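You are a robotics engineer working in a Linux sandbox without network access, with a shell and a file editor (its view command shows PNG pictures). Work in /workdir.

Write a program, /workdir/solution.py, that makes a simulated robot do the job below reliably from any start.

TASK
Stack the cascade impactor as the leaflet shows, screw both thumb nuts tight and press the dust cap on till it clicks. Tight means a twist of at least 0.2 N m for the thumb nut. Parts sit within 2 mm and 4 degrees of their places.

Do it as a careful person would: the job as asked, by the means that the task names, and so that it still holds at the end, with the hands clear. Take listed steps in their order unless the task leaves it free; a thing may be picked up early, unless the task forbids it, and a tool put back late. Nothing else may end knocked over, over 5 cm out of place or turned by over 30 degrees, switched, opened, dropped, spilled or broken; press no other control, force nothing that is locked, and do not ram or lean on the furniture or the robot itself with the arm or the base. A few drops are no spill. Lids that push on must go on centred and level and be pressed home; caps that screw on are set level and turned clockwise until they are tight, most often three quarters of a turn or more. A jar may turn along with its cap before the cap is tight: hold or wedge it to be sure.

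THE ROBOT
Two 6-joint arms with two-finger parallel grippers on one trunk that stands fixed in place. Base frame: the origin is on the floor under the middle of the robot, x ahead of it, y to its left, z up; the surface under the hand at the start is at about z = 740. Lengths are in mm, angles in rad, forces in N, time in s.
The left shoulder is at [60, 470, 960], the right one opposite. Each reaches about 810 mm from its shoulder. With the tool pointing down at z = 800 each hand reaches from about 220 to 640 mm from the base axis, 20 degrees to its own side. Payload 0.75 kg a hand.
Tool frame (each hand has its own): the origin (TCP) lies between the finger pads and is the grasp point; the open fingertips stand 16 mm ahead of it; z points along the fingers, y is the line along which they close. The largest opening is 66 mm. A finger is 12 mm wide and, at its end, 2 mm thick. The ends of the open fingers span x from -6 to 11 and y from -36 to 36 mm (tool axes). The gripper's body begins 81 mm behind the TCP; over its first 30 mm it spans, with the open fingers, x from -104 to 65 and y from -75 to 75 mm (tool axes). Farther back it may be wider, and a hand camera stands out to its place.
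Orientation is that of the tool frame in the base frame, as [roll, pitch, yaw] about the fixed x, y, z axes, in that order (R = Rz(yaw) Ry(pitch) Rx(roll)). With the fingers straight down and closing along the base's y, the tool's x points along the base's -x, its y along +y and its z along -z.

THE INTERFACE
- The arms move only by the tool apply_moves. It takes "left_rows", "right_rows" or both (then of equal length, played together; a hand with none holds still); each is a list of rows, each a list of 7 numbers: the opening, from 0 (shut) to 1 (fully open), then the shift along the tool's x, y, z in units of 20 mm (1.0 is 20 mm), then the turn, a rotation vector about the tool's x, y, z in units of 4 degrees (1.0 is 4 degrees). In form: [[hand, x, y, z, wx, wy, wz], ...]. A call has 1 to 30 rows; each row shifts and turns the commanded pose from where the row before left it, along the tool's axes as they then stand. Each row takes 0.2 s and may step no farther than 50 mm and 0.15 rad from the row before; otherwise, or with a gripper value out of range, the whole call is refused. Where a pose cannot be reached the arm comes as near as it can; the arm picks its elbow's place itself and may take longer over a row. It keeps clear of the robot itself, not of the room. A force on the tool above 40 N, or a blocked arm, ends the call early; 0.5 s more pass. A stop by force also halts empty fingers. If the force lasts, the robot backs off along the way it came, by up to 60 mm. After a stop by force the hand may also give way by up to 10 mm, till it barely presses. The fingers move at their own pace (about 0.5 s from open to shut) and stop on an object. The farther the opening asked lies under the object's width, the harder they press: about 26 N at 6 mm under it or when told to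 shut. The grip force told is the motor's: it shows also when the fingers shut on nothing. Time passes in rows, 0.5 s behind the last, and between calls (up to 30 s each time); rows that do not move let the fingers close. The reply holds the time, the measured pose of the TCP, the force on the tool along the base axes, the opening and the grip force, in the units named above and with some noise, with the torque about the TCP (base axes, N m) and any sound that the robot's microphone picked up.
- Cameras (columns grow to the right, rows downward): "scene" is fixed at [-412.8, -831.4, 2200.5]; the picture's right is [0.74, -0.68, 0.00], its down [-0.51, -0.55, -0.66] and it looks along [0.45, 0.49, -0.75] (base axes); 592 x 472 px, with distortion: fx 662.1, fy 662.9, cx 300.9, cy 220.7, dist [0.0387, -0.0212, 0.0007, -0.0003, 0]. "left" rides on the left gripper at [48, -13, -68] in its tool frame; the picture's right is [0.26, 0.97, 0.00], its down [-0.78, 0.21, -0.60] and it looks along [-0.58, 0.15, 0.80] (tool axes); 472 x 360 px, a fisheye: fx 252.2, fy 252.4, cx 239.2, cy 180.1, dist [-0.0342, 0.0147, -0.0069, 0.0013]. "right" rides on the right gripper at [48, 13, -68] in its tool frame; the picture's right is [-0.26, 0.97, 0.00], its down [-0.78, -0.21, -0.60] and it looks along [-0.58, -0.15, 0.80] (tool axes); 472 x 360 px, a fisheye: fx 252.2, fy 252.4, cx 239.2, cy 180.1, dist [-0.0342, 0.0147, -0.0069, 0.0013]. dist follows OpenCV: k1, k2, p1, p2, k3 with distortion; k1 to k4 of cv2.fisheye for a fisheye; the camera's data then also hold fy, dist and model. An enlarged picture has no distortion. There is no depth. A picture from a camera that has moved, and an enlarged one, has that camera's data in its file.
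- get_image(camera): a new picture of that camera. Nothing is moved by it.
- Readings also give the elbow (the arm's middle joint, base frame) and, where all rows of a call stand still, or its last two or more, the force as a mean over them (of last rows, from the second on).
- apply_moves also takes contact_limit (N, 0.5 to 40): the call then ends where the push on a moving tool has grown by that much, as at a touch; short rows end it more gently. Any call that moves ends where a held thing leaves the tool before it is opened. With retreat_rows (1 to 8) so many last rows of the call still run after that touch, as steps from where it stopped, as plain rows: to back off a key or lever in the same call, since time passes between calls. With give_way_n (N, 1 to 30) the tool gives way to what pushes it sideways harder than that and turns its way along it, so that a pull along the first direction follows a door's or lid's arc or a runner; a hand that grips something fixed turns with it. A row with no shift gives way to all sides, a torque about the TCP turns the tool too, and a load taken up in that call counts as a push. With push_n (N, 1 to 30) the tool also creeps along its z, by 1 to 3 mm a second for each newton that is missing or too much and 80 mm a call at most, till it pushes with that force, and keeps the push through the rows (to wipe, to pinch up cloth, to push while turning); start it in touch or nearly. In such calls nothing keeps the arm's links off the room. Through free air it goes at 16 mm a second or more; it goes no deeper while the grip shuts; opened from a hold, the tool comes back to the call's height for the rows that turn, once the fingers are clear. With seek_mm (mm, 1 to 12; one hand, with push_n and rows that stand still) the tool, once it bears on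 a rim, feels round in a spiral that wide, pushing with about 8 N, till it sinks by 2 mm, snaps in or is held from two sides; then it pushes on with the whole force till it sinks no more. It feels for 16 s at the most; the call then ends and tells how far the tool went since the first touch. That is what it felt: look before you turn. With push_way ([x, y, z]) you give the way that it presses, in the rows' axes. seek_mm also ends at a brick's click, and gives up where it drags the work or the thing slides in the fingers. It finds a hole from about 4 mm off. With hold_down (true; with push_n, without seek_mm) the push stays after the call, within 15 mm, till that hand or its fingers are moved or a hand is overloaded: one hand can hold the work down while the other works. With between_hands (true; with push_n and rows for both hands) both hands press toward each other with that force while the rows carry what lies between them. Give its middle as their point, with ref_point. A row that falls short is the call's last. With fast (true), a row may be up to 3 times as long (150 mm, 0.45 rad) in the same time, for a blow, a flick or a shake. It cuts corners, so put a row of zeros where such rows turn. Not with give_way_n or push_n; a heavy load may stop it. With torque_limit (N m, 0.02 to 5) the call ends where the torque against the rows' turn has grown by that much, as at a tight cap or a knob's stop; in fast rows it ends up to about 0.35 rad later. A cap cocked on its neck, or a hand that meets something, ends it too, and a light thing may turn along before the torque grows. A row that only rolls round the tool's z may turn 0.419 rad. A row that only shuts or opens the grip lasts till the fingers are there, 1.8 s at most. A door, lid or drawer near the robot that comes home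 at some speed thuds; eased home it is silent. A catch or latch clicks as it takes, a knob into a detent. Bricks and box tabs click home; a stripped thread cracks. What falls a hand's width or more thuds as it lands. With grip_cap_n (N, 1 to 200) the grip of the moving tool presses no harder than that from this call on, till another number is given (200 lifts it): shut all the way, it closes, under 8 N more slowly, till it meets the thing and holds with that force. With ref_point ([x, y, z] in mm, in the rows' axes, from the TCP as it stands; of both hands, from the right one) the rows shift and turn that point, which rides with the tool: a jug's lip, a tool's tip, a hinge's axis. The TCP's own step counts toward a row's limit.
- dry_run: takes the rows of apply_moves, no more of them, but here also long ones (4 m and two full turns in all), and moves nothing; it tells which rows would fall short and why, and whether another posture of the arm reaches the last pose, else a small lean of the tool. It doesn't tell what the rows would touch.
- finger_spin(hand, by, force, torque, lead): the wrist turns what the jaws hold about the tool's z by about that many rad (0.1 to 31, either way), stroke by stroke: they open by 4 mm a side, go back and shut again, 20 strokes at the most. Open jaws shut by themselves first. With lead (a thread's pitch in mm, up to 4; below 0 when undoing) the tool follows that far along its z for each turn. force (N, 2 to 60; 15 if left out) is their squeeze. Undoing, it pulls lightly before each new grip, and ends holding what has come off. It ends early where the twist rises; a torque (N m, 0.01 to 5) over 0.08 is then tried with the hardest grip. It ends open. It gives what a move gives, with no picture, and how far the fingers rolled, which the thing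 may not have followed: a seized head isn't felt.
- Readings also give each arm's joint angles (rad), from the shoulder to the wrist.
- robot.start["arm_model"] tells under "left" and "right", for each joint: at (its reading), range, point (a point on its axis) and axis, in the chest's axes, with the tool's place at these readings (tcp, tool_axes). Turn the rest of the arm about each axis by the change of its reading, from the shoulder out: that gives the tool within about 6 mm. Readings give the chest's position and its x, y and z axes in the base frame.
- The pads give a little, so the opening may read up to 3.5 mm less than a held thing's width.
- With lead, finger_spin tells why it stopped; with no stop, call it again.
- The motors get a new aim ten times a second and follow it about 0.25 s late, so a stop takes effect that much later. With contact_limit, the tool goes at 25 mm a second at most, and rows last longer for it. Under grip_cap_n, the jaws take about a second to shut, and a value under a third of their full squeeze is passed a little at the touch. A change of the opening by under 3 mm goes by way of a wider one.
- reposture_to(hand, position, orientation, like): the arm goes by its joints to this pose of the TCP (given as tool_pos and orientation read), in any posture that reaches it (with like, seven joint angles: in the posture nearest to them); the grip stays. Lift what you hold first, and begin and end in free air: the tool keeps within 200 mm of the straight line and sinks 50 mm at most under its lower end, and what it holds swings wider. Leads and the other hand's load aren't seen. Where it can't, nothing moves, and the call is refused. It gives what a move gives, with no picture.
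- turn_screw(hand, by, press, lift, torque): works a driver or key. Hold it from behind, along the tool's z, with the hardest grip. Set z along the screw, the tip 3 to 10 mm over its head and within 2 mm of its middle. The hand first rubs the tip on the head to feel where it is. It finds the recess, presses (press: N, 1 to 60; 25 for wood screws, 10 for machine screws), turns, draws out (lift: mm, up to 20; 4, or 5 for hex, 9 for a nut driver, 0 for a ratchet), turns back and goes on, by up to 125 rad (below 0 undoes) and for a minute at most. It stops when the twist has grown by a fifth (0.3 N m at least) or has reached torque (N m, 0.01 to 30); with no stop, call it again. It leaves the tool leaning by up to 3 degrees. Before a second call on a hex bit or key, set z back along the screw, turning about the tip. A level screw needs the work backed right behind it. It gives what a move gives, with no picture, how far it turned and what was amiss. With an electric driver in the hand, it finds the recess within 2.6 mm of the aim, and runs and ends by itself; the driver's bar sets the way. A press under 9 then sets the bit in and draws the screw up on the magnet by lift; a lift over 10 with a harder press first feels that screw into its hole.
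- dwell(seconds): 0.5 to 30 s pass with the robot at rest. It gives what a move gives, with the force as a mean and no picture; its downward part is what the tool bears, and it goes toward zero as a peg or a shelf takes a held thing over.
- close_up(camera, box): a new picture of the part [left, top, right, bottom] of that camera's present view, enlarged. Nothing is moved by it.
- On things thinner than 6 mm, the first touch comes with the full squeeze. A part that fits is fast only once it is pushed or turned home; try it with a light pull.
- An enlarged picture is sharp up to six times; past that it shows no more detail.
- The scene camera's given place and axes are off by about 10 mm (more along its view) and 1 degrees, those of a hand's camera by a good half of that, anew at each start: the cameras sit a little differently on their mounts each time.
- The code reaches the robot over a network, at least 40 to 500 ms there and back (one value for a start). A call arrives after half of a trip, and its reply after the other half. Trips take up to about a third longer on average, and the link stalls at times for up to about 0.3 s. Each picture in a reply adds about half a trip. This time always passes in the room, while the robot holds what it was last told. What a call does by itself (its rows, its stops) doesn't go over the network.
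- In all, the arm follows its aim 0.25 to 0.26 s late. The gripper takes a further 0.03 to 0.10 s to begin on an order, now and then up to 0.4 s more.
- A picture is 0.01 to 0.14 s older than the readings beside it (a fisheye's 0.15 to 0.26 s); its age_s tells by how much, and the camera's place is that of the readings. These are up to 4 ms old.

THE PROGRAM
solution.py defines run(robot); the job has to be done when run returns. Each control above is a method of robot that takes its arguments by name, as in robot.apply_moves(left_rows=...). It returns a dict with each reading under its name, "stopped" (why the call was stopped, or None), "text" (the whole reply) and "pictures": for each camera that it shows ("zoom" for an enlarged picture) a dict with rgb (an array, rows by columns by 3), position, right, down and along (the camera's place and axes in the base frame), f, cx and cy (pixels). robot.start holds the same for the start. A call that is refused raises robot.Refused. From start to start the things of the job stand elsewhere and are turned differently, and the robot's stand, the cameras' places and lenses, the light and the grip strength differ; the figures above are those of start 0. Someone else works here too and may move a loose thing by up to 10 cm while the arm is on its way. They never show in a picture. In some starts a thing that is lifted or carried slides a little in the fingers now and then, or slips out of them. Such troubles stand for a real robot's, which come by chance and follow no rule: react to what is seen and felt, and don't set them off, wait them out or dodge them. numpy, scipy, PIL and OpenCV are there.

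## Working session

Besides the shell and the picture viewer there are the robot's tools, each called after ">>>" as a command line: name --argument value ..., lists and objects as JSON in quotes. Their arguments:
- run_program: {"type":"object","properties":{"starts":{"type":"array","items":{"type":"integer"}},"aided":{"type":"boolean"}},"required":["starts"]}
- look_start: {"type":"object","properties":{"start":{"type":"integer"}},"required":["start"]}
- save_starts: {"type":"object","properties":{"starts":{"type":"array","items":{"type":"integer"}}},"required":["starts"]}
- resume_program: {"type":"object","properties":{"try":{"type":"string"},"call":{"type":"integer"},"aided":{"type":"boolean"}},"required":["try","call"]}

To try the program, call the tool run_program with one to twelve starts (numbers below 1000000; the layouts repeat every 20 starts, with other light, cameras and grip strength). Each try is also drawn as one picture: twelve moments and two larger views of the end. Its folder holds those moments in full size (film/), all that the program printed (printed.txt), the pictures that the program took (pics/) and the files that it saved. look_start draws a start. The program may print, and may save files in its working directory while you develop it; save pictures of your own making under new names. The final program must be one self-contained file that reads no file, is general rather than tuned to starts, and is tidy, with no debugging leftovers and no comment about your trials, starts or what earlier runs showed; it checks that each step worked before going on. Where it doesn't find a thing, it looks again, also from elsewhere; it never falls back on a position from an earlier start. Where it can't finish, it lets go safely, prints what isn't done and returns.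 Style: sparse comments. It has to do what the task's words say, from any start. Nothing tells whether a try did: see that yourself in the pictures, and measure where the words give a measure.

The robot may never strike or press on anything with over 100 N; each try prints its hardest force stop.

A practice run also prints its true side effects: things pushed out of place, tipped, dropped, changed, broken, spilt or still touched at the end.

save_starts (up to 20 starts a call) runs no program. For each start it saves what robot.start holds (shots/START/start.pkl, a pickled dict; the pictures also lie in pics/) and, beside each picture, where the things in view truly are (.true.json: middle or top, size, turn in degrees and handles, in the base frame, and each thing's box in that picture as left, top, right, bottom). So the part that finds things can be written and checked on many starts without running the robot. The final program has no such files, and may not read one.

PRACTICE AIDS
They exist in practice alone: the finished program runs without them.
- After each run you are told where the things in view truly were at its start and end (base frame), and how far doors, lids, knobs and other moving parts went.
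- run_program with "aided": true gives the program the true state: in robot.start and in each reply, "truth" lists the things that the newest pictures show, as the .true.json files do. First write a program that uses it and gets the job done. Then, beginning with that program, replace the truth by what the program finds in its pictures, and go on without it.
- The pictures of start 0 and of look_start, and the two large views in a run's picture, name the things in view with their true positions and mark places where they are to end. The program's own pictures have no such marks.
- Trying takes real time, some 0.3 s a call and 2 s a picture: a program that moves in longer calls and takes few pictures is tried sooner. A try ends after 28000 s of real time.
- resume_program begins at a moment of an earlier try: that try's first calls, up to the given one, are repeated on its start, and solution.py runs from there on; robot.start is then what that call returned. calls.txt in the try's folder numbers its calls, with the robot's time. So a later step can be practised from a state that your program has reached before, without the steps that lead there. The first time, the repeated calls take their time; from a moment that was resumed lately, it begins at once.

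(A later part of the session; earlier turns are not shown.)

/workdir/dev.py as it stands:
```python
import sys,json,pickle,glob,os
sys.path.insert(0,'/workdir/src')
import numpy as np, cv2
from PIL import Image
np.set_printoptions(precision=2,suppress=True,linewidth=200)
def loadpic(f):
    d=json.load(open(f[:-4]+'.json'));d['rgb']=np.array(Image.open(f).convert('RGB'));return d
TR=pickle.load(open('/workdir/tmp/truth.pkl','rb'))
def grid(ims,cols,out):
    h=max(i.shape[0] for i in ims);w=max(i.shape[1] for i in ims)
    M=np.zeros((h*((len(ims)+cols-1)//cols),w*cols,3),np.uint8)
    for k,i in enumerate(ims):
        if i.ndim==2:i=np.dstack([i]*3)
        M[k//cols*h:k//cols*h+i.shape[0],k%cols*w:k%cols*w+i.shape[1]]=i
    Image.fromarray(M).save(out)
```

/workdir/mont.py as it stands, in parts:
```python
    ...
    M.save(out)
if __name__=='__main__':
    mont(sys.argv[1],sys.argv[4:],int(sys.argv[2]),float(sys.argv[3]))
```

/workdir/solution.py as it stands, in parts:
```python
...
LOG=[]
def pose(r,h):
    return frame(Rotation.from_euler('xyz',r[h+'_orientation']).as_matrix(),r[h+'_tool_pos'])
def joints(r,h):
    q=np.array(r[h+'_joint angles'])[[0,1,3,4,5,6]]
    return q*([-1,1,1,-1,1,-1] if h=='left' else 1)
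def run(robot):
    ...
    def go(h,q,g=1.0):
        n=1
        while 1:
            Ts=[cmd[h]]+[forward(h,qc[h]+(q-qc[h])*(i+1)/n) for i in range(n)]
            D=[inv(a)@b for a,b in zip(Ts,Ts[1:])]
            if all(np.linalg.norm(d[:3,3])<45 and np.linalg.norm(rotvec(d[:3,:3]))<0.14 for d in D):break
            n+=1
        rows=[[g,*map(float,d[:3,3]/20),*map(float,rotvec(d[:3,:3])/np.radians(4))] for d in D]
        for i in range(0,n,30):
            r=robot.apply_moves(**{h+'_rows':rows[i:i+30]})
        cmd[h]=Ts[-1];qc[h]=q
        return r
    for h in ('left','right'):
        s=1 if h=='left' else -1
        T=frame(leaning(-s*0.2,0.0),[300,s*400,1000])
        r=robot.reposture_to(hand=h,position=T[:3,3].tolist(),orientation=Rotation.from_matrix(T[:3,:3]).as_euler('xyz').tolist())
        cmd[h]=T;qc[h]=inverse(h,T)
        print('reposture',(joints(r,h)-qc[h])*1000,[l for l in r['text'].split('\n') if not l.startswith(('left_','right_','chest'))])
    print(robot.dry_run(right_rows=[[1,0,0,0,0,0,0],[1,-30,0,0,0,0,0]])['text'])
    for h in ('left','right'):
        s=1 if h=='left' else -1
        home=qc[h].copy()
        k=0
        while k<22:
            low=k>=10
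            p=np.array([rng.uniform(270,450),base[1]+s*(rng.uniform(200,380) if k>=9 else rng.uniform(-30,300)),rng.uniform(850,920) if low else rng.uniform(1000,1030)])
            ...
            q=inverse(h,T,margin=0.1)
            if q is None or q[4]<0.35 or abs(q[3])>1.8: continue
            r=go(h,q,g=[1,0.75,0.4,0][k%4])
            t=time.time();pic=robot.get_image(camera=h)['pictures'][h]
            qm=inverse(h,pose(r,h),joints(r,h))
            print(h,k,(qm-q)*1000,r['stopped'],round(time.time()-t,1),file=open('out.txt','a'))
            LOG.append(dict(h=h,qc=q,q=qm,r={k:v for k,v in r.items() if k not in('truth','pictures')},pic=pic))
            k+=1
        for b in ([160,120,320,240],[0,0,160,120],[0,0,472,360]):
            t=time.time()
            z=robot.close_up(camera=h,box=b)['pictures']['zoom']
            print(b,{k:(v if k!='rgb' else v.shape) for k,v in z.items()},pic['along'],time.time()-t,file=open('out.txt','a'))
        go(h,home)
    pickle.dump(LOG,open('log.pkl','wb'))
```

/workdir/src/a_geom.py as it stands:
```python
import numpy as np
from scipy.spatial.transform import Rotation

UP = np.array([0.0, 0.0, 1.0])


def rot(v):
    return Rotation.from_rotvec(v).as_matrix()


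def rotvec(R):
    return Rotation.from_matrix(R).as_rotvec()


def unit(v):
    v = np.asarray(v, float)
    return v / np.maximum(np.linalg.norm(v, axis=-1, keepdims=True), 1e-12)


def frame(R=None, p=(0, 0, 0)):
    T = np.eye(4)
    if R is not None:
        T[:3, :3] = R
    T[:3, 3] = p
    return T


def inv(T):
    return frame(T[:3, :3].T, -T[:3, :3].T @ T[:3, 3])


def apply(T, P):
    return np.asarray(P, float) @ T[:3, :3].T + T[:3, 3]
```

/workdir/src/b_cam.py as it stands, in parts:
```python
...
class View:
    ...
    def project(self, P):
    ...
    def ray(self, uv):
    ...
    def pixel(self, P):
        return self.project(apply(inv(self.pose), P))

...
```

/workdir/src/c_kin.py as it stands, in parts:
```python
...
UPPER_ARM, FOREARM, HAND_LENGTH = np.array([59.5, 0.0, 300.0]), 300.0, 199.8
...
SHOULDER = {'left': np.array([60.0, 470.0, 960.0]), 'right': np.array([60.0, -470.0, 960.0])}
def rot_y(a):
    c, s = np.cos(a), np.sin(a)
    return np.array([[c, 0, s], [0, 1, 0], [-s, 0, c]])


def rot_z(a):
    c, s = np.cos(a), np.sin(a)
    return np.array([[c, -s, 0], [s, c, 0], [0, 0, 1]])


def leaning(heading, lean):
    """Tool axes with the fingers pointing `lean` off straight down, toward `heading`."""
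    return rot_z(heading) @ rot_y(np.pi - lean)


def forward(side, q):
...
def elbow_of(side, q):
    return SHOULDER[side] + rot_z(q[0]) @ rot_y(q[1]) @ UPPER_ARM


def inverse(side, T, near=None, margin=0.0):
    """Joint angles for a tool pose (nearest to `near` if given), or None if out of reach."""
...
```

```bash
cd /workdir; cat > src/d_shapes.py <<'E'
from b_cam import *

SIGHT_STEPS = 0.6 * 1.3 ** np.arange(20)


def circle(x, y, z, r, weight=1.0):
    a = np.linspace(0, 2 * np.pi, int(16 + 2.6 * r), endpoint=False)
    c, s, o = np.cos(a), np.sin(a), np.ones_like(a)
    return np.c_[x + r * c, y + r * s, z * o, -s, c, 0 * o, weight * o]


def segment(a, b, weight=1.0, spacing=2.5):
    a, b = np.array(a, float), np.array(b, float)
    n = int(max(2, np.linalg.norm(b - a) / spacing))
    t = (np.arange(n)[:, None] + 0.5) / n
    return np.c_[a + t * (b - a), np.tile(unit(b - a), (n, 1)), np.full(n, weight)]


class Turned:
    """A solid of revolution: its profile (r, z) and the circles (r, z, weight) that show on it."""

    def __init__(self, profile, circles, at=(0, 0)):
        self.profile, self.at = np.array(profile, float), np.array(at, float)
        self.fixed = np.vstack([circle(*at, z, r, w) for r, z, w in circles])
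        size = (self.profile.max(0) * 10).astype(int) + 5
        self.section = np.zeros(size[::-1], np.uint8)
        cv2.fillPoly(self.section, [np.round(self.profile * 10).astype(np.int32) + [0, 2]], 1)
        self.section = cv2.erode(self.section, np.ones((3, 3), np.uint8)).astype(bool)

    def edges(self, eye):
        out = [self.fixed]
        d = eye[:2] - self.at
        for (r0, z0), (r1, z1) in zip(self.profile, self.profile[1:]):
            if r0 == r1 and z1 - z0 > 2.5 and np.linalg.norm(d) > r0 + 1:
                for s in (-1, 1):
                    a = np.arctan2(d[1], d[0]) + s * np.arccos(r0 / np.linalg.norm(d))
                    x, y = self.at + r0 * np.array([np.cos(a), np.sin(a)])
                    out.append(segment((x, y, z0), (x, y, z1), spacing=max(1.0, (z1 - z0) / 30)))
        return np.vstack(out)

    def hides(self, P, D, reach):
        Q = P[:, :2] - self.at
        nearest = -(Q * D[:, :2]).sum(1) / np.maximum((D[:, :2] ** 2).sum(1), 1e-6)
        t = np.c_[np.tile(SIGHT_STEPS, (len(P), 1)), np.maximum(nearest, 0.6)]
        t = np.minimum(t, reach[:, None])
        r = np.hypot(Q[:, :1] + t * D[:, :1], Q[:, 1:] + t * D[:, 1:2])
        rows = np.clip(np.round((P[:, 2:] + t * D[:, 2:]) * 10).astype(int) + 2, 0, len(self.section) - 1)
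        return self.section[rows, np.minimum(np.round(r * 10).astype(int), self.section.shape[1] - 1)].any(1)


class Slab:
    """A flat bar on z = 0 with holes (x, r) along its middle."""

    def __init__(self, length, width, height, holes=()):
        self.half, self.height, self.holes = np.array([length, width]) / 2, height, holes
        corners = [self.half * s for s in ((1, 1), (-1, 1), (-1, -1), (1, -1))]
        out = []
        for a, b in zip(corners, corners[1:] + corners[:1]):
            out += [segment((*a, height), (*b, height)), segment((*a, 0), (*b, 0), 0.4),
                    segment((*a, 0), (*a, height), 0.7)]
        out += [circle(x, 0, height, r, 0.6) for x, r in holes]
        self.fixed = np.vstack(out)

    def edges(self, eye):
        return self.fixed

    def hides(self, P, D, reach):
        X = P[:, None] + np.minimum(SIGHT_STEPS, reach[:, None])[..., None] * D[:, None]
        inside = np.all(np.abs(X[..., :2]) < self.half - 0.1, -1) & (X[..., 2] > 0.1) & (X[..., 2] < self.height - 0.1)
        for x, r in self.holes:
            inside &= np.hypot(X[..., 0] - x, X[..., 1]) > r + 0.1
        return inside.any(1)


def unhidden(solids, P, eye):
    reach = np.linalg.norm(eye - P, axis=1)
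    D = (eye - P) / reach[:, None]
    return ~np.any([s.hides(P, D, reach) for s in solids], 0)


def ring(h, marks=()):
    return [Turned([(0, 0), (19.5, 0), (20.5, 1), (20.5, 4), (25, 4), (25, h), (22.3, h), (21, h - 1.3),
                    (21, h - 5), (0, h - 5)],
                   [(24.9, h - 0.1, 1), (24.9, 4.1, 0.7), (22.3, h, 0.5), (21, h - 1.3, 0.5), (21, h - 5, 0.3),
                    *marks])]


ROD_OFFSET, ROD_SHOULDER, ROD_TOP, CUP_TOP = 48.0, 168.0, 189.0, 36.0
RODS = [Turned([(0, 10), (6.5, 10), (6.5, ROD_SHOULDER), (4, ROD_SHOULDER), (4, ROD_TOP - 1), (3, ROD_TOP),
                (0, ROD_TOP)], [(6.5, 10, 1), (6.5, ROD_SHOULDER, 1), (3.3, ROD_TOP, 1)], (s * ROD_OFFSET, 0))
        for s in (-1, 1)]
SHAPES = {
    'filter': ring(16, [(18, 11, 1)]),
    'plate': ring(16, [(13.5, 11, 1)]),
    'stage': ring(19),
    'cone': [Turned([(0, 0), (20.5, 0), (20.5, 4), (25, 4), (25, 14), (7, 24), (7, 55), (0, 55)],
                    [(25, 4, 0.7), (25, 14, 1), (7, 55, 1)])],
    'nut': [Turned([(4.2, 0), (8, 0), (8, 5), (13.4, 5), (13.4, 15), (4.2, 15)],
                   [(13.2, 14.6, 1), (4.2, 15, 1.5), (13.2, 5.3, 0.7)])],
    'cap': [Turned([(0, 0), (10, 0), (10, 14), (9, 15), (0, 15)], [(10, 0, 1), (9.8, 14.3, 1)])],
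    'yoke': [Slab(124, 26, 9, [(-ROD_OFFSET, 5.5), (0, 8.5), (ROD_OFFSET, 5.5)])],
    'base': [Slab(140, 90, 10), *RODS,
             Turned([(0, 10), (25, 10), (25, CUP_TOP), (21.5, CUP_TOP), (21, CUP_TOP - 5), (0, CUP_TOP - 5)],
                    [(25, 10, 1), (25, CUP_TOP, 1), (21.3, CUP_TOP - 1, 0.3)])],
}
E
cat > src/e_fit.py <<'E'
from d_shapes import *


def sample(image, uv):
    uv = np.asarray(uv, np.float32)
    flat = uv.reshape(-1, uv.shape[-2], 2)
    out = cv2.remap(image, flat[..., 0], flat[..., 1], cv2.INTER_LINEAR, borderMode=cv2.BORDER_REPLICATE)
    return out.reshape(uv.shape[:-1] + image.shape[2:])


def nudge(T, d):
    return frame(rot(d[3:]) @ T[:3, :3], T[:3, 3] + d[:3])


def difference(A, B):
    return np.r_[A[:3, 3] - B[:3, 3], rotvec(A[:3, :3] @ B[:3, :3].T)]


class EdgeView(View):
    """A picture prepared for laying models over its edges."""

    def __init__(self, pic):
        super().__init__(pic)
        self.tone = cv2.GaussianBlur(np.log(self.rgb.astype(np.float32) + 25), (0, 0), 0.8)
        gx, gy = cv2.Sobel(self.tone, -1, 1, 0) / 8, cv2.Sobel(self.tone, -1, 0, 1) / 8
        size = np.sqrt((gx * gx + gy * gy).sum(-1))
        self.grain = np.dstack([(gx * gx - gy * gy).sum(-1), 2 * (gx * gy).sum(-1)]) / (size**2 + 0.004)[..., None]
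        self.free = np.zeros((self.h, self.w), np.uint8)
        self.free[3:-3, 3:-3] = 1
        if self.model == 'fisheye':
            v, u = np.mgrid[:self.h, :self.w]
            self.free[np.hypot(u - self.c[0], v - self.c[1]) > 0.98 * self.f[0]] = 0
        self.blockers = []

    def is_free(self, uv):
        k = np.round(uv).astype(int)
        return self.free[np.clip(k[..., 1], 0, self.h - 1), np.clip(k[..., 0], 0, self.w - 1)] > 0

    def model_edges(self, solids, T):
        eye = apply(inv(T), self.pose[:3, 3])
        E = np.vstack([s.edges(eye) for s in solids])
        E = E[unhidden(solids, E[:, :3], eye)]
        for others, B in self.blockers:
            to_blocker = inv(self.pose @ B) @ T
            E = E[unhidden(others, apply(to_blocker, E[:, :3]), apply(to_blocker, eye))]
        return E

    def trace(self, E, T):
        """Pixels and unit normals of model edges."""
        M = inv(self.pose) @ T
        uv = self.project(apply(M, E[:, :3]))
        along = self.project(apply(M, E[:, :3] + 0.2 * E[:, 3:6])) - uv
        return uv, unit(along[:, ::-1] * [1, -1])

    def search(self, solids, T, reach, scales=(1.0,)):
        """Slides the model over the picture; gives the best score and the pose moved there."""
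        E = self.model_edges(solids, T)
        uv, n = self.trace(E, T)
        origin = self.pixel(T[:3, 3])
        wanted = np.c_[n[:, 0] ** 2 - n[:, 1] ** 2, 2 * n[:, 0] * n[:, 1]] * E[:, 6:]
        pad = 2 * reach + 1
        grain = np.pad(self.grain * self.free[..., None], ((pad, pad), (pad, pad), (0, 0)))
        best = (-1.0, T)
        for scale in scales:
            k = np.round(origin + (uv - origin) * scale).astype(int) + pad - reach
            total = np.zeros((pad, pad), np.float32)
            for (u, v), w in zip(k, wanted.astype(np.float32)):
                if 0 <= u < self.w + pad and 0 <= v < self.h + pad:
                    total += grain[v:v + pad, u:u + pad] @ w
            v, u = np.unravel_index(total.argmax(), total.shape)
            score = total[v, u] / max(E[:, 6].sum(), 1)
            if score > best[0]:
                far = np.linalg.norm(T[:3, 3] - self.pose[:3, 3]) / scale
                best = (score, frame(T[:3, :3], apply(self.pose, self.ray(origin + [u - reach, v - reach]) * far)))
        return best

    def nearest_edges(self, uv, n, width):
        steps = np.arange(-int(5 * width) - 3, int(5 * width) + 4) * 0.5
        line = sample(self.tone, uv[:, None] + steps[:, None] * n[:, None])
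        slope = np.linalg.norm(line[:, 2:] - line[:, :-2], axis=-1)
        a, b, c = slope[:, :-2], slope[:, 1:-1], slope[:, 2:]
        place = steps[2:-2] + 0.25 * (a - c) / np.minimum(a - 2 * b + c, -1e-6)
        strength = np.where((b >= a) & (b > c), b * b / (b * b + 0.004), 0)
        pick = np.arange(len(uv)), (strength * np.sqrt(b) * np.exp(-0.5 * (steps[2:-2] / width) ** 2)).argmax(1)
        offset = np.clip(place[pick], steps[0], steps[-1])
        g = unit(sample(self.grain, uv + offset[:, None] * n))
        aligned = g[:, 0] * (n[:, 0] ** 2 - n[:, 1] ** 2) + g[:, 1] * 2 * n[:, 0] * n[:, 1]
        return offset, strength[pick] * np.clip(2 * aligned - 0.8, 0, 1)

    def fit(self, solids, T, slack, widths=(3, 2, 1.5, 1, 1), prior=None):
        """Refines a pose on the edges; slack is how far it may be off (mm and rad, base axes)."""
        prior = T if prior is None else prior
        pull = np.diag(1 / np.square(slack))
        for width in widths:
            E = self.model_edges(solids, T)
            whole = E[:, 6].sum()
            uv, n = self.trace(E, T)
            keep = self.is_free(uv) & (apply(inv(self.pose) @ T, E[:, :3])[:, 2] > 10)
            E, uv, n = E[keep], uv[keep], n[keep]
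            if len(E) < 12:
                return Fit(T, np.zeros((6, 6)), 0.0, 0.0)
            offset, strength = self.nearest_edges(uv, n, width)
            arm = E[:, :3] @ T[:3, :3].T
            P = arm + T[:3, 3]
            G = np.stack([((self.pixel(P + 0.1 * e) - uv) * n).sum(1) * 10 for e in np.eye(3)], 1)
            J = np.c_[G, np.cross(arm, G)]
            step = np.zeros(6)
            for _ in range(4):
                miss = offset - J @ step
                w = E[:, 6] * strength / (1 + (miss / (0.6 * width)) ** 2) ** 2
                H = (J * w[:, None]).T @ J
                step = np.linalg.solve(H + pull, J.T @ (w * offset) + pull @ difference(prior, T))
            T = nudge(T, step)
        met = E[:, 6] * np.minimum(2 * strength, 1) * np.exp(-0.5 * (miss / width) ** 2)
        return Fit(T, H, met.sum() / E[:, 6].sum(), E[:, 6].sum() / whole)


class Fit:
    def __init__(self, pose, information, match, shown):
        self.pose, self.information, self.match, self.shown = pose, information, match, shown
E
cat >> dev.py <<'E'
def overlay(v,items,scale=2,gain=1.0):
    im=cv2.resize(np.clip(v.rgb*float(gain),0,255).astype(np.uint8),None,fx=scale,fy=scale,interpolation=cv2.INTER_CUBIC)
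    for solids,T in items:
        E=v.model_edges(solids,T);uv,n=v.trace(E,T);ok=v.is_free(uv)
        for p,o in zip(uv,ok):
            x,y=np.round((p+.5)*scale-.5).astype(int)
            if 0<=x<im.shape[1]-1 and 0<=y<im.shape[0]-1: im[y:y+2,x:x+2]=(255,0,255) if o else (0,160,255)
    return im
KIND={'impactor base':'base','filter holder':'filter','collection plate':'plate','jet stage':'stage','inlet cone':'cone','yoke bar':'yoke','thumb nut':'nut','dust cap':'cap'}
E
cat > tmp/k.py <<'E'
import sys;sys.path.insert(0,'/workdir')
from dev import *
from e_fit import *
from c_kin import *
import time
class Group:
    def __init__(s,solids,T): s.s,s.T=solids,T
    def edges(s,eye):
        e=apply(inv(s.T),eye);E=np.vstack([x.edges(e) for x in s.s]);E=E[unhidden(s.s,E[:,:3],e)]
        return np.c_[apply(s.T,E[:,:3]),E[:,3:6]@s.T[:3,:3].T,E[:,6]]
    def hides(s,P,D,r): return np.zeros(len(P),bool)
def darkmask(v):
    m=(cv2.GaussianBlur(v.rgb,(0,0),1).max(-1)<60).astype(np.uint8)
    n,l=cv2.connectedComponents(m);k=np.isin(l,[i for i in np.unique(l[-3]) if i])
    v.free[cv2.dilate(k.astype(np.uint8),np.ones((7,7),np.uint8))>0]=0
def solve(pic,s,init=None):
    v=EdgeView(pic);darkmask(v)
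    if init is not None: v.pose=init
    c=v.pose[:3,3]
    G=[Group(SHAPES[KIND[t['name']]],frame(rot_z(np.radians(t['yaw'])),np.r_[t['centre'][:2],740]-c)) for t in TR[s] if t['name'] in KIND]
    E=v.model_edges(G,frame(None,c))[::3]
    uv,n=v.trace(E,frame(None,c));E=E[(np.abs(uv-v.c)<[270,210]).all(1)]
    g=cv2.GaussianBlur(v.grain*v.free[...,None],(0,0),1.5)
    a=np.radians(np.arange(-8,8.1,.8) if init is None else np.arange(-1.6,1.7,.8));W=np.stack(np.meshgrid(a,a,a[::2]),-1).reshape(-1,3)
    Rs=Rotation.from_rotvec(W@v.pose[:3,:3].T).as_matrix()
    uv,n=v.trace(E,frame(None,c));wanted=np.c_[n[:,0]**2-n[:,1]**2,2*n[:,0]*n[:,1]]
    sc=(sample(g,v.pixel(E[:,:3]@Rs.transpose(0,2,1)+c))*wanted).sum((1,2))
    best=None
    for i in np.argsort(-sc)[:2]:
        f=v.fit(G,frame(Rs[i],c),[15]*3+[.1]*3,widths=(6,5,4,3,3,2,2,1.5,1,1))
        if best is None or f.match>best.match:best=f
    f=best
    v.pose=frame(None,c)@inv(f.pose)@v.pose
    return v,f,G,c
if __name__=='__main__':
  s=int(sys.argv[1])
  L=pickle.load(open(f'runs/004_start{s}/log.pkl','rb'));ims=[]
  for i,l in enumerate(L):
    v,f,G,c=solve(l['pic'],s)
    l['true']=v.pose;l['told']=v.told;l['match']=f.match;l['H']=f.information
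    d=difference(v.pose,v.told)
    if s==13:print(i,round(f.match,2),d[:3].round(1),np.degrees(d[3:]).round(1),np.degrees(v.told[:3,:3].T@d[3:]).round(1))
    if i in (1,14,26,39):ims.append(overlay(v,[(G,frame(None,c))]))
  pickle.dump(L,open(f'tmp/cal{s}.pkl','wb'))
  grid(ims,2,f'tmp/a{s}.png')
E
export OMP_NUM_THREADS=1; time (python3 tmp/k.py 13 & python3 tmp/k.py 18; wait)
```

```text
0 0.69 [-8.1 11.4  0. ] [-2.3 -3.2 -6.2] [-1.8 -5.9  4. ]
1 0.7 [ 3.5 -5.1  3.2] [-1.   0.2 -4. ] [-0.9 -2.7  3. ]
2 0.7 [13.4 -2.4 -0.4] [-3.6  1.6 -5.8] [-0.8 -5.5  4.3]
3 0.74 [ 2.4 -4.   0.9] [-0.6  0.9 -3.7] [-0.4 -2.5  2.9]
4 0.69 [ -0.5 -15.1  -1.3] [-2.5  1.  -6.6] [-1.4 -4.   5.7]
5 0.66 [  4.8 -12.1   2.7] [-0.3  0.3 -4.5] [-0.3 -2.6  3.7]
6 0.71 [ 4.9 -3.6  1.2] [-1.6  0.8 -6.3] [-0.7 -4.5  4.7]
7 0.58 [-16.2 -10.5   3.6] [-2.3 -4.9 -5.8] [-5.4 -3.   5. ]
8 0.69 [9.5 9.1 4.8] [-0.6  0.9 -5.4] [ 0.8 -4.   3.6]
9 0.71 [10.9 -3.9  7.1] [-1.3  0.1 -5.8] [ 0.2 -4.6  3.7]
10 0.72 [ 8.9 -3.7 11.6] [-1.  -0.3 -5.4] [-0.1 -4.3  3.4]
11 0.66 [ 4.4 -4.1  4.2] [-0.6 -1.  -3.8] [-0.3 -2.8  2.7]
12 0.57 [10.  -2.8  9.1] [ 1.9 -2.5 -5.5] [ 1.  -3.5  5.2]
13 0.64 [ 5.2 -0.4  2.7] [-1.5 -1.2 -3.6] [-1.3 -2.4  3. ]
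14 0.64 [  4.4 -10.    6.4] [-0.9 -1.4 -4. ] [-0.5 -1.9  3.9]
15 0.65 [6.8 0.1 7.8] [ 1.8 -2.9 -5.8] [-1.3 -3.9  5.3]
16 0.69 [ 0.9 -2.   4.2] [ 1.  -2.5 -4.3] [-0.5 -2.3  4.4]
17 0.6 [ 1.3 -6.5  4.8] [-0.7 -1.3 -4.1] [-0.4 -2.1  3.8]
18 0.63 [11.1 -1.5  5.8] [ 1.  -2.7 -6.1] [ 0.2 -4.1  5.4]
19 0.66 [11.7 -5.  10.7] [ 1.2 -0.9 -5. ] [ 0.7 -3.   4.2]
20 0.63 [ 6.3 -6.6  4.6] [-0.7 -1.2 -4.4] [-0.7 -2.6  3.7]
21 0.73 [3.2 2.8 4.1] [ 0.9 -1.8 -5.2] [-1.5 -3.6  4. ]
22 0.6 [  3.5 -14.5   5.1] [3.4 2.9 0.7] [-0.5  4.4  0.8]
23 0.61 [-0.6 -4.5  0.9] [3.  2.7 0.9] [-1.9  3.6  0.9]
24 0.59 [ 2.4 -8.2  3.5] [1.8 3.8 1.3] [0.4 4.4 0.7]
25 0.64 [-1.2 -2.4  5.6] [3.5 2.1 1.5] [ 2.6  3.5 -0.3]
26 0.67 [0.6 2.5 4.7] [3.2 2.4 0.2] [1.5 3.2 1.8]
27 0.58 [-2.6 -6.6  4.1] [1.9 2.8 0.3] [0.6 2.6 2. ]
28 0.59 [-0.7 -4.8  3.2] [4.  2.6 1. ] [0.5 4.7 1.1]
29 0.69 [ 2.4 -8.8  5. ] [1.4 3.8 1.6] [2.5 3.5 0.7]
30 0.6 [-1.4 -6.   2.9] [3.5 2.3 1.1] [1.6 3.8 1.4]
31 0.68 [2.  1.8 5.3] [3.6 2.3 0.9] [-0.2  4.1  1.4]
32 0.53 [-2.1 -6.3  5.9] [ 1.7  2.1 -0.5] [-0.   1.6  2.2]
33 0.66 [-3.  -1.8  3.9] [ 1.3  0.7 -1.6] [-1.4 -0.7  1.5]
34 0.53 [-0.5 -4.2  3.2] [ 1.6  1.  -0.5] [-0.6  0.9  1.6]
35 0.49 [ 1.  -7.4  2.1] [ 2.3 -0.7 -1.4] [-2.2 -1.7 -0.2]
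36 0.6 [-1.  -4.8  2.7] [ 2.3  1.3 -1.2] [-2.   0.3  2. ]
37 0.61 [-0.5 -6.1  1.5] [ 0.9  0.6 -1. ] [-0.9 -0.7  0.9]
38 0.55 [-2.4 -2.4  2.8] [ 2.7  2.  -0.7] [-0.9  2.1  2.5]
39 0.62 [ 1.3 -4.4  3.3] [ 1.7  0.9 -1.2] [-1.9 -0.9  0.8]
40 0.63 [-1.8 -8.6  3.8] [ 2.3 -0.4 -0.6] [-2.1 -0.8 -0.8]
41 0.54 [ 5.2 -1.1  1.9] [ 2.7  0.7 -1.3] [-2.8 -1.4  0.4]
42 0.73 [-1.4  0.4  7.4] [ 0.5  2.4 -0.9] [2.2 0.1 1.5]
43 0.58 [ 1.5 -5.   2.7] [ 2.  -1.2 -1.4] [-2.6 -0.6  0.3]
real	0m51.948s
user	1m20.007s
sys	0m17.313s
```

View /workdir/tmp/a13.png

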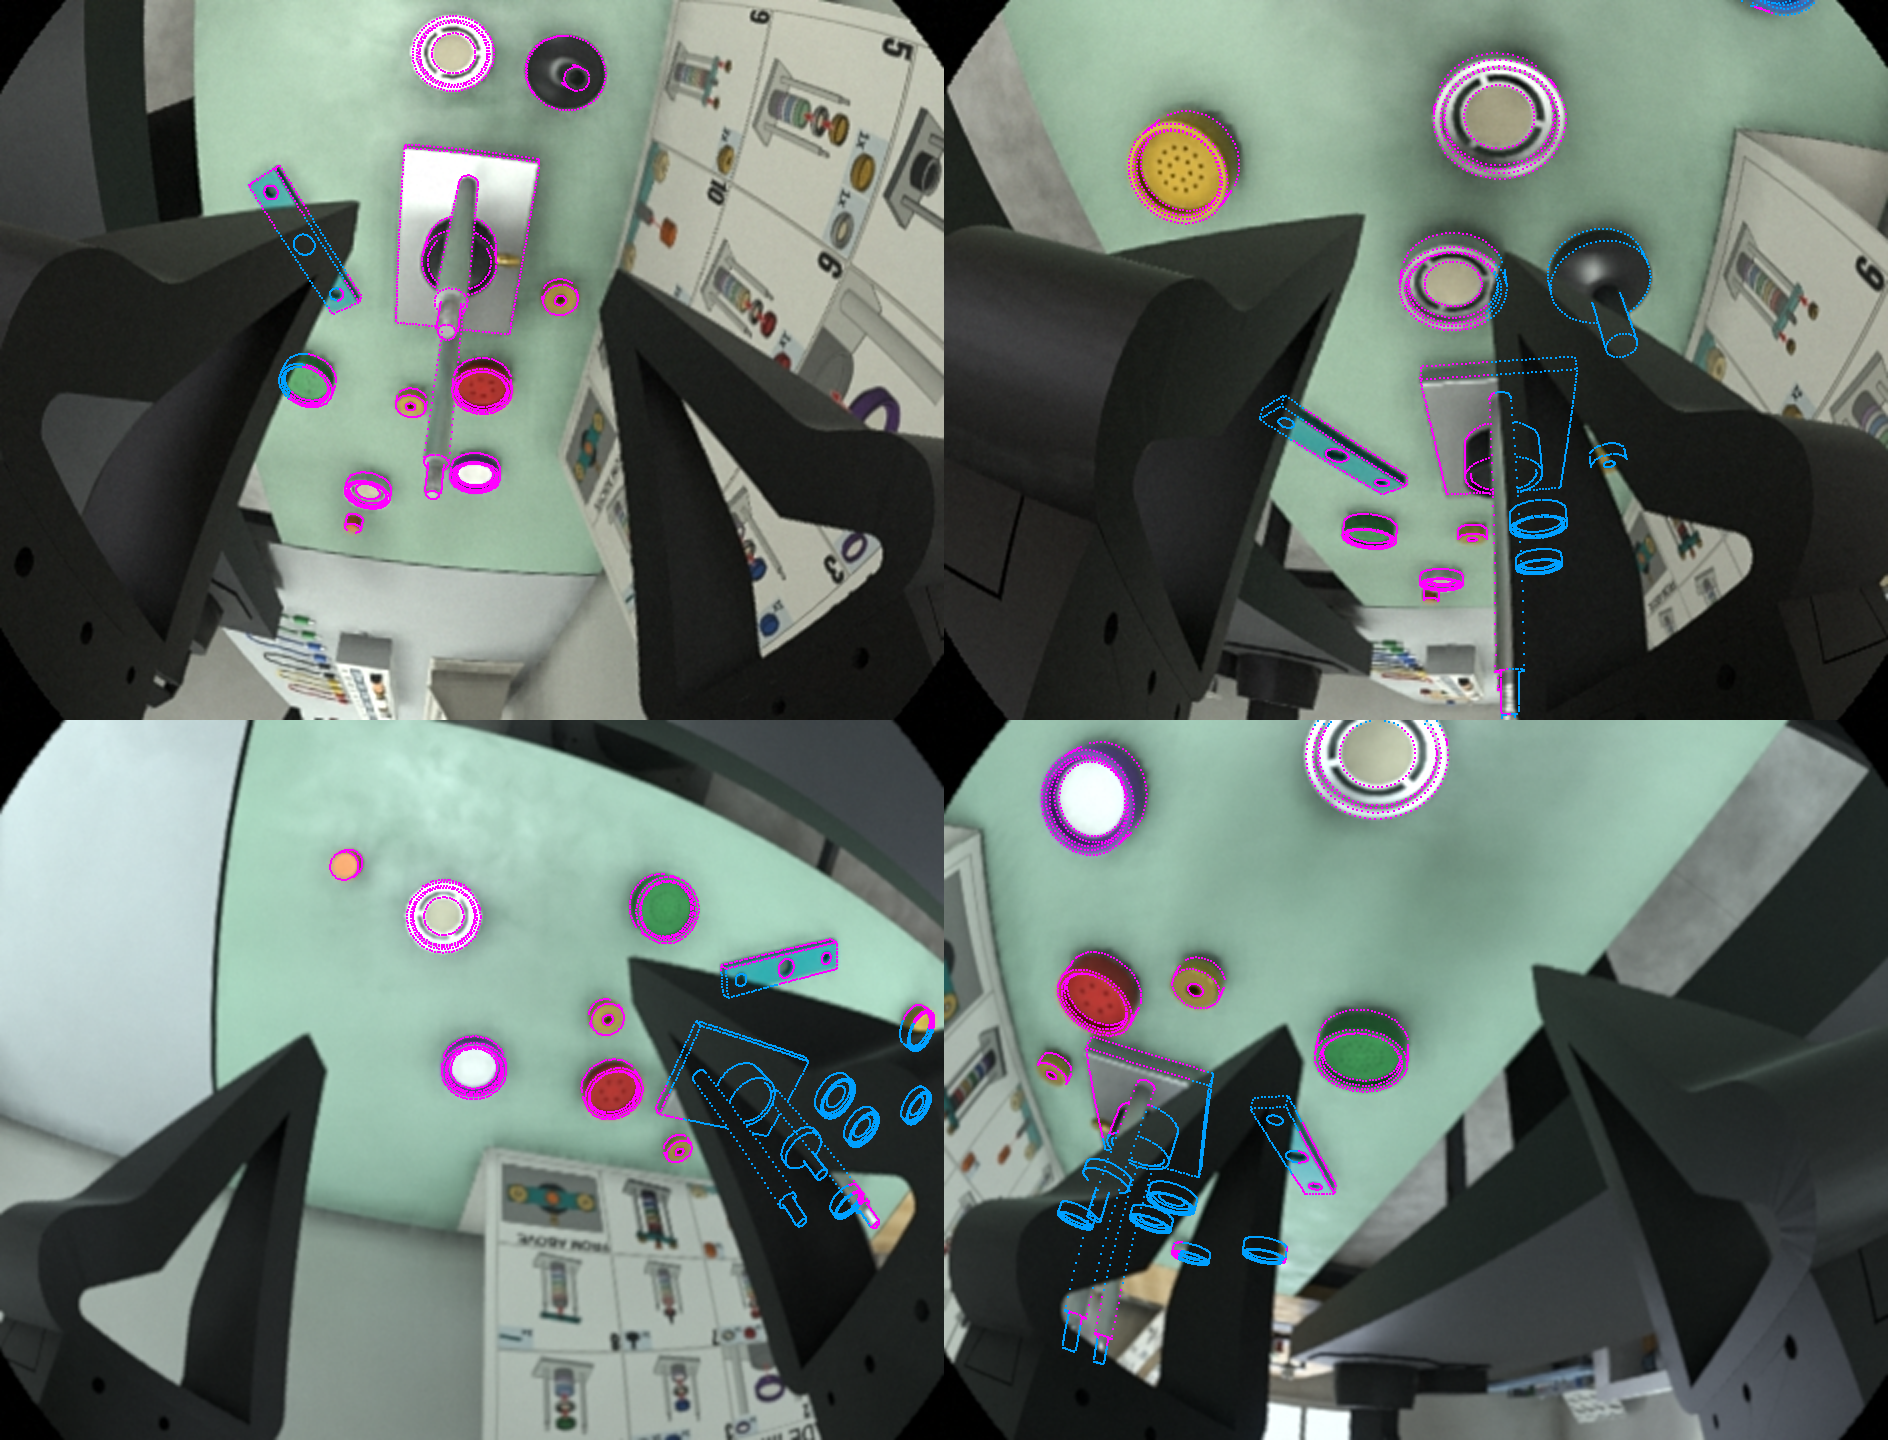

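```bash
cd /workdir; cat >> src/c_kin.py <<'E'


def joint_axes(side, q):
    """Each joint's axis and a point on it."""
    R = rot_z(q[0]) @ rot_y(q[1] + q[2])
    elbow = elbow_of(side, q)
    wrist = elbow + FOREARM * R[:, 2]
    W = R @ rot_z(q[3]) @ rot_y(q[4])
    return (np.array([UP, R[:, 1], R[:, 1], R[:, 2], W[:, 1], W[:, 2]]),
            np.array([SHOULDER[side], SHOULDER[side], elbow, wrist, wrist, wrist]))
E
cat > tmp/m.py <<'E'
import sys;sys.path.insert(0,'/workdir')
from dev import *
from e_fit import *
from c_kin import *
def cols(l):
    h,q=l['h'],l['q'];ax,pt=joint_axes(h,q);c=l['told'][:3,3];T=forward(h,q);R=T[:3,:3]
    J=np.r_[np.cross(ax,c-pt).T,ax.T]
    ms=[(0.8,(pt[1]+pt[2])/2+.2*(pt[2]-pt[1]),1),(0.75,(pt[2]+pt[3])/2,2),(0.8,pt[3]+80*R[:,2],5)]
    tau=np.array([sum(m*9.81e-3*ax[i]@np.cross(p-pt[i],-UP) for m,p,k in ms if i<=k) for i in range(6)])
    def rigid(A,o): return np.r_[np.c_[A,np.cross(A.T,c-o).T],np.c_[np.zeros((3,3)),A]]
    lag=q-l['qc']-np.array([0,13,7,0,0,0])*1e-3
    return dict(off=(J,[.05]*6),mount=(rigid(R,c),[4]*3+[.01]*3),sag=(J*tau,[.02]*6),play=(J*np.tanh(lag/.004),[.01]*6),gplay=(J*np.tanh(tau/.05),[.01]*6),
      root=(rigid(np.eye(3),pt[0]),[5]*3+[.02]*3),gain=(J*(q-[0,.5,1.5,0,1,0]),[.02]*6),tool=(rigid(R,T[:3,3]),[5]*3+[.05]*3),
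      length=(np.r_[np.c_[unit(pt[2]-pt[1]),unit(pt[3]-pt[2])],np.zeros((3,2))],[2,2]),sin=(np.c_[J*np.sin(q),J*np.cos(q)],[.02]*12),sin2=(np.c_[J*np.sin(2*q),J*np.cos(2*q)],[.01]*12))
def study(L,names,show=False):
    A=[];b=[];W=[]
    for l in L:
        C=cols(l);A.append(np.hstack([C[n][0] for n in names]));sig=np.concatenate([C[n][1] for n in names])
        b.append(difference(l['true'],l['told']))
        S=np.linalg.inv(l['H']+1e-9*np.eye(6))*9+np.diag([.3**2]*3+[.0015**2]*3);W.append(np.linalg.cholesky(np.linalg.inv(S)).T)
    def sol(ix): return np.linalg.lstsq(np.vstack([W[i]@A[i] for i in ix]+[np.diag(1/sig)]),np.concatenate([W[i]@b[i] for i in ix]+[0*sig]),rcond=None)[0]
    n=len(L);x=sol(range(n))
    loo=np.array([b[i]-A[i]@sol([j for j in range(n) if j!=i]) for i in range(n)])
    chi=np.sqrt(np.mean([(W[i]@loo[i])**2 for i in range(n)]))
    if show:
        k=0
        for nme in names:
            s=np.array(C[nme][1]);print('    ',nme,(x[k:k+len(s)]*np.where(s<1,1000,1)).round(1));k+=len(s)
    return f'{chi:.2f}/{np.sqrt((loo[:,:3]**2).mean()):.1f}mm/{np.degrees(np.sqrt((loo[:,3:]**2).mean())):.2f}'
if __name__=='__main__':
  S=[[l for l in pickle.load(open(f'tmp/cal{s}.pkl','rb')) if l['h']==h and l['match']>.5] for s in (13,18) for h in ('left','right')]
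  print([len(L) for L in S])
  for names in ('off mount','off mount sag','off mount tool','off mount root','off mount tool root','off mount gain','off mount tool root sag','off mount tool root sag play','off mount tool root sag gplay','off mount tool root sag gain','off mount tool root sag sin','off mount tool root sag sin sin2','off mount tool root sag length','off mount sag gain gplay play','off mount tool root sag gain gplay play'):
    print([study(L,names.split()) for L in S],names)
  for L in S: print(study(L,'off mount tool root sag gain gplay play'.split(),True))
E
OMP_NUM_THREADS=1 python3 tmp/m.py
```

```text
[22, 21, 22, 22]
['6.13/5.5mm/1.08', '3.59/2.9mm/0.54', '2.77/3.4mm/0.53', '3.42/3.0mm/0.59'] off mount
['6.12/5.3mm/1.04', '3.48/2.9mm/0.46', '2.63/3.2mm/0.53', '3.42/3.0mm/0.59'] off mount sag
['6.13/5.5mm/1.08', '3.59/2.9mm/0.54', '2.77/3.4mm/0.53', '3.42/3.0mm/0.59'] off mount tool
['6.31/5.7mm/1.11', '3.79/2.9mm/0.57', '2.27/3.0mm/0.52', '3.47/2.9mm/0.60'] off mount root
['6.31/5.7mm/1.11', '3.79/2.9mm/0.57', '2.27/3.0mm/0.52', '3.47/2.9mm/0.60'] off mount tool root
['5.05/5.2mm/0.89', '3.34/2.4mm/0.47', '2.23/2.9mm/0.51', '3.18/2.9mm/0.59'] off mount gain
['6.10/5.6mm/1.09', '3.55/2.9mm/0.49', '2.20/3.0mm/0.52', '3.48/2.9mm/0.61'] off mount tool root sag
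['6.12/5.0mm/1.05', '3.63/2.9mm/0.45', '2.03/3.0mm/0.50', '2.96/3.0mm/0.59'] off mount tool root sag play
['6.23/5.7mm/1.10', '3.46/2.7mm/0.53', '2.26/3.0mm/0.51', '3.49/2.9mm/0.60'] off mount tool root sag gplay
['5.35/5.4mm/0.93', '3.55/2.5mm/0.47', '2.08/3.1mm/0.52', '3.05/2.8mm/0.60'] off mount tool root sag gain
['5.09/5.4mm/0.88', '4.16/2.7mm/0.53', '2.26/3.1mm/0.53', '3.03/2.9mm/0.60'] off mount tool root sag sin
['5.40/5.4mm/0.96', '4.40/2.9mm/0.57', '2.28/3.2mm/0.54', '3.23/2.9mm/0.62'] off mount tool root sag sin sin2
['5.62/5.4mm/1.04', '3.03/2.2mm/0.43', '2.13/2.9mm/0.51', '3.19/2.7mm/0.60'] off mount tool root sag length
['5.40/5.2mm/0.94', '3.21/2.3mm/0.45', '2.39/2.9mm/0.51', '2.58/2.9mm/0.59'] off mount sag gain gplay play
['5.54/5.2mm/0.97', '3.32/2.4mm/0.46', '2.09/3.0mm/0.51', '2.65/2.8mm/0.59'] off mount tool root sag gain gplay play
     off [-12.4  14.1  62.8 -18.8  -1.7  49.7]
     mount [-2.6  0.2 -3.3 -0.1 -1.   5.6]
     tool [-4.   0.3 -5.2  1.3  0.7 49.7]
     root [-2.8  0.9 -5.9  0.6 -7.3 -2. ]
     sag [ -0.   -1.7 -22.7 -42.4  32.9   0. ]
     gain [-29.7 -18.8 -32.1 -47.9 -14.6 -16.4]
     gplay [ 0.   0.6  2.5  5.8 -1.3  0. ]
     play [ 3.8  0.8  4.5  2.4 -0.2  1.8]
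5.54/5.2mm/0.97
     off [-12.1  13.7  40.5  59.5  -8.7 -23. ]
     mount [ 1.   1.  -0.4 -0.3  0.2 -0.6]
     tool [  1.6   1.6  -0.6  -5.   -1.6 -23. ]
     root [ 0.  -1.3  4.4  7.7 -8.4 -1.9]
     sag [ -0.   -2.   -8.   37.7 -42.5  -0. ]
     gain [-13.  -20.1 -26.3 -13.1  -9.1  -4.3]
     gplay [ 0.   0.5  1.6 -3.8 10.8 -0. ]
     play [-2.5 -0.4  3.4  3.1  1.3  3.2]
3.32/2.4mm/0.46
     off [-6.9 -5.6 19.1 11.1 43.1 11.3]
     mount [-0.7 -0.7 -2.6 -0.  -1.4  1.3]
     tool [-1.  -1.1 -4.1 -2.6  1.  11.3]
     root [ 7.6  0.3 -4.2 -3.6 -1.9 -1.1]
     sag [  0.    0.7  -6.2  -6.7 -10.5   0. ]
     gain [ -7.5 -15.1  -8.6 -13.3  -4.   -4.2]
     gplay [-0.  -0.2  0.8  0.3  0.9 -0. ]
     play [0.1 2.4 5.1 2.2 3.9 1.7]
2.09/3.0mm/0.51
     off [ 40.2  58.4  10.3 -98.7 -22.5 -26.4]
     mount [ 0.3  0.4  0.5 -0.8  0.7 -2.4]
     tool [  0.4   0.6   0.7  -5.3   7.  -26.4]
     root [-4.5  0.5  1.3  1.8 -8.2  6.4]
     sag [  0.   -6.3  -5.1 -21.1 -17.9  -0. ]
     gain [-18.6  18.1 -15.  -33.4  -2.   -3.7]
     gplay [-0.   2.3  0.4 -5.3  6.5 -0. ]
     play [-1.5  1.   2.4  2.  -0.1  9.5]
2.65/2.8mm/0.59
```

```bash
cd /workdir; cat >> dev.py <<'E'
def plot(series,w=300,h=220,title=''):
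    im=np.full((h,w,3),255,np.uint8)
    X=np.concatenate([s[0] for s in series]);Y=np.concatenate([s[1] for s in series])
    x0,x1,y0,y1=X.min(),X.max()+1e-9,Y.min(),Y.max()+1e-9
    for (x,y),c in zip(series,((200,0,0),(0,0,220),(0,150,0),(0,0,0),(200,120,0),(150,0,150))):
        for a,b in zip(x,y): cv2.circle(im,(int(10+(a-x0)/(x1-x0)*(w-20)),int(h-20-(b-y0)/(y1-y0)*(h-40))),3,c,-1)
    cv2.putText(im,f'{title} y {y0:.1f}..{y1:.1f}',(3,12),0,.42,(0,0,0));cv2.putText(im,f'x {x0:.2f}..{x1:.2f}',(3,h-4),0,.42,(0,0,0));im[-1]=0;im[:,-1]=0
    return im
E
cat > tmp/m2.py <<'E'
import sys;sys.path.insert(0,'/workdir')
from dev import *
from e_fit import *
from c_kin import *
ims=[]
for s in (13,18):
  for h in ('left','right'):
    L=[l for l in pickle.load(open(f'tmp/cal{s}.pkl','rb')) if l['h']==h and l['match']>.5]
    Ms=[inv(forward(h,l['q']))@l['told'] for l in L]
    M=frame(Rotation.from_matrix([m[:3,:3] for m in Ms]).mean().as_matrix(),np.mean([m[:3,3] for m in Ms],0))
    print(h,M[:3].round(4).tolist(),np.std([difference(m,M) for m in Ms],0)*[1,1,1,1e3,1e3,1e3])
    Q=np.array([l['q'] for l in L]);D=[]
    for l in L:
        T=forward(h,l['q']);ax,pt=joint_axes(h,l['q']);J=np.r_[np.cross(ax,T[:3,3]-pt).T,ax.T]
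        d=difference(l['true']@inv(M),l['told']@inv(M));D.append(np.r_[np.linalg.solve(J,d)*1000,d[:3]])
    D=np.array(D);print(' tcp err',D[:,6:].mean(0),D[:,6:].std(0))
    lag=np.array([l['q']-l['qc'] for l in L])-np.array([0,13,7,0,0,0])*1e-3
    ims+=[plot([(Q[lag[:,j]>0,j],D[lag[:,j]>0,j]),(Q[lag[:,j]<=0,j],D[lag[:,j]<=0,j])],title=f'{s}{h} q{j}') for j in range(6)]
grid(ims,6,'tmp/a.png')
E
OMP_NUM_THREADS=1 python3 tmp/m2.py
```

```text
left [[0.2557, -0.7761, -0.5764, 48.9623], [0.9668, 0.2054, 0.1523, -12.6299], [0.0002, -0.5962, 0.8029, -67.3102]] [0.32 0.29 0.32 0.86 1.25 1.03]
 tcp err [ 2.36 -6.81  5.15] [5.05 5.45 3.3 ]
right [[-0.2566, -0.7754, -0.577, 47.6637], [0.9665, -0.2061, -0.1528, 12.4377], [-0.0004, -0.5969, 0.8023, -68.7454]] [0.4  0.38 0.27 1.03 1.1  1.37]
 tcp err [-1.83 -1.72  4.26] [2.88 4.16 1.35]
left [[0.2551, -0.7757, -0.5772, 47.4936], [0.9669, 0.2042, 0.1528, -12.8976], [-0.0007, -0.5971, 0.8021, -68.2294]] [0.39 0.29 0.25 1.04 0.93 1.1 ]
 tcp err [1.07 1.96 3.82] [4.1  3.93 1.88]
right [[-0.257, -0.7751, -0.5772, 47.3145], [0.9664, -0.2056, -0.1543, 12.6178], [0.0009, -0.5974, 0.8019, -68.4839]] [0.39 0.35 0.24 1.15 1.79 1.29]
 tcp err [ 0.73  1.17 -4.56] [5.79 3.2  4.18]
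```

View /workdir/tmp/a.png

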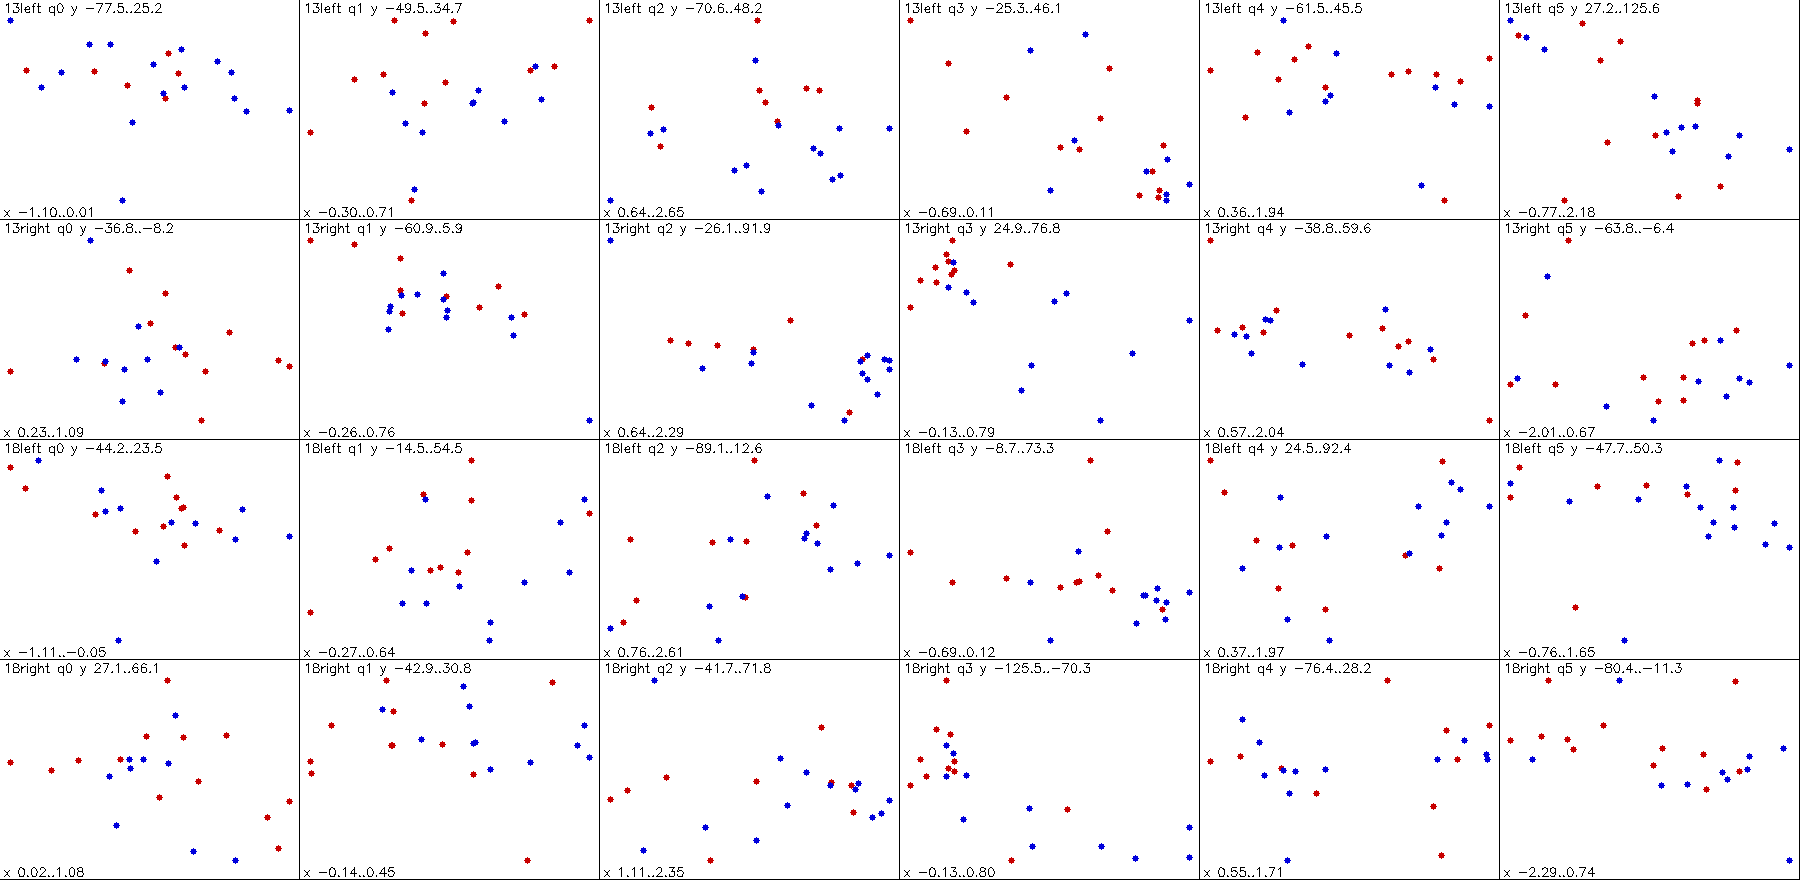

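```bash
cd /workdir; python3 - <<'E'
s=open('solution.py').read()
s=s.replace("""        for i in range(0,n,30):""","""        rows+=[[g,0,0,0,0,0,0]]*5
        for i in range(0,len(rows),30):""")
s=s.replace("""            k+=1
""","""            k+=1
            if k in (11,15):
              for sg in (1,-1,1,-1):
                go(h,q+sg*0.05*np.array([1,-1,1,1,1,1]))
                r=go(h,q);pic=robot.get_image(camera=h)['pictures'][h]
                LOG.append(dict(h=h,qc=q,q=inverse(h,pose(r,h),joints(r,h)),r={k:v for k,v in r.items() if k not in('truth','pictures')},pic=pic))
""")
a=s.index("        for b in ([160");b=s.index("        go(h,home)")
s=s[:a]+"""        go(h,home)
        q=inverse(h,frame(leaning(-s*1.3,-0.5),[400,s*330,900]))
        for g in (1,0.76,0.4,0.0):
            r=go(h,q,g)
            FING.append(dict(h=h,gap=r[h+'_finger_gap'],pics=[robot.get_image(camera=h)['pictures'][h]]+[robot.close_up(camera=h,box=b)['pictures']['zoom'] for b in ([100,60,380,340],)]))
"""+s[b:]
s=s.replace("LOG=[]","LOG=[];FING=[]").replace("    pickle.dump(LOG","    pickle.dump(FING,open('fing.pkl','wb'))\n    pickle.dump(LOG")
s='\n'.join(l for l in s.split('\n') if 'dry_run' not in l and "print('reposture" not in l)
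open('solution.py','w').write(s)
E
```

```text
(no output)
```

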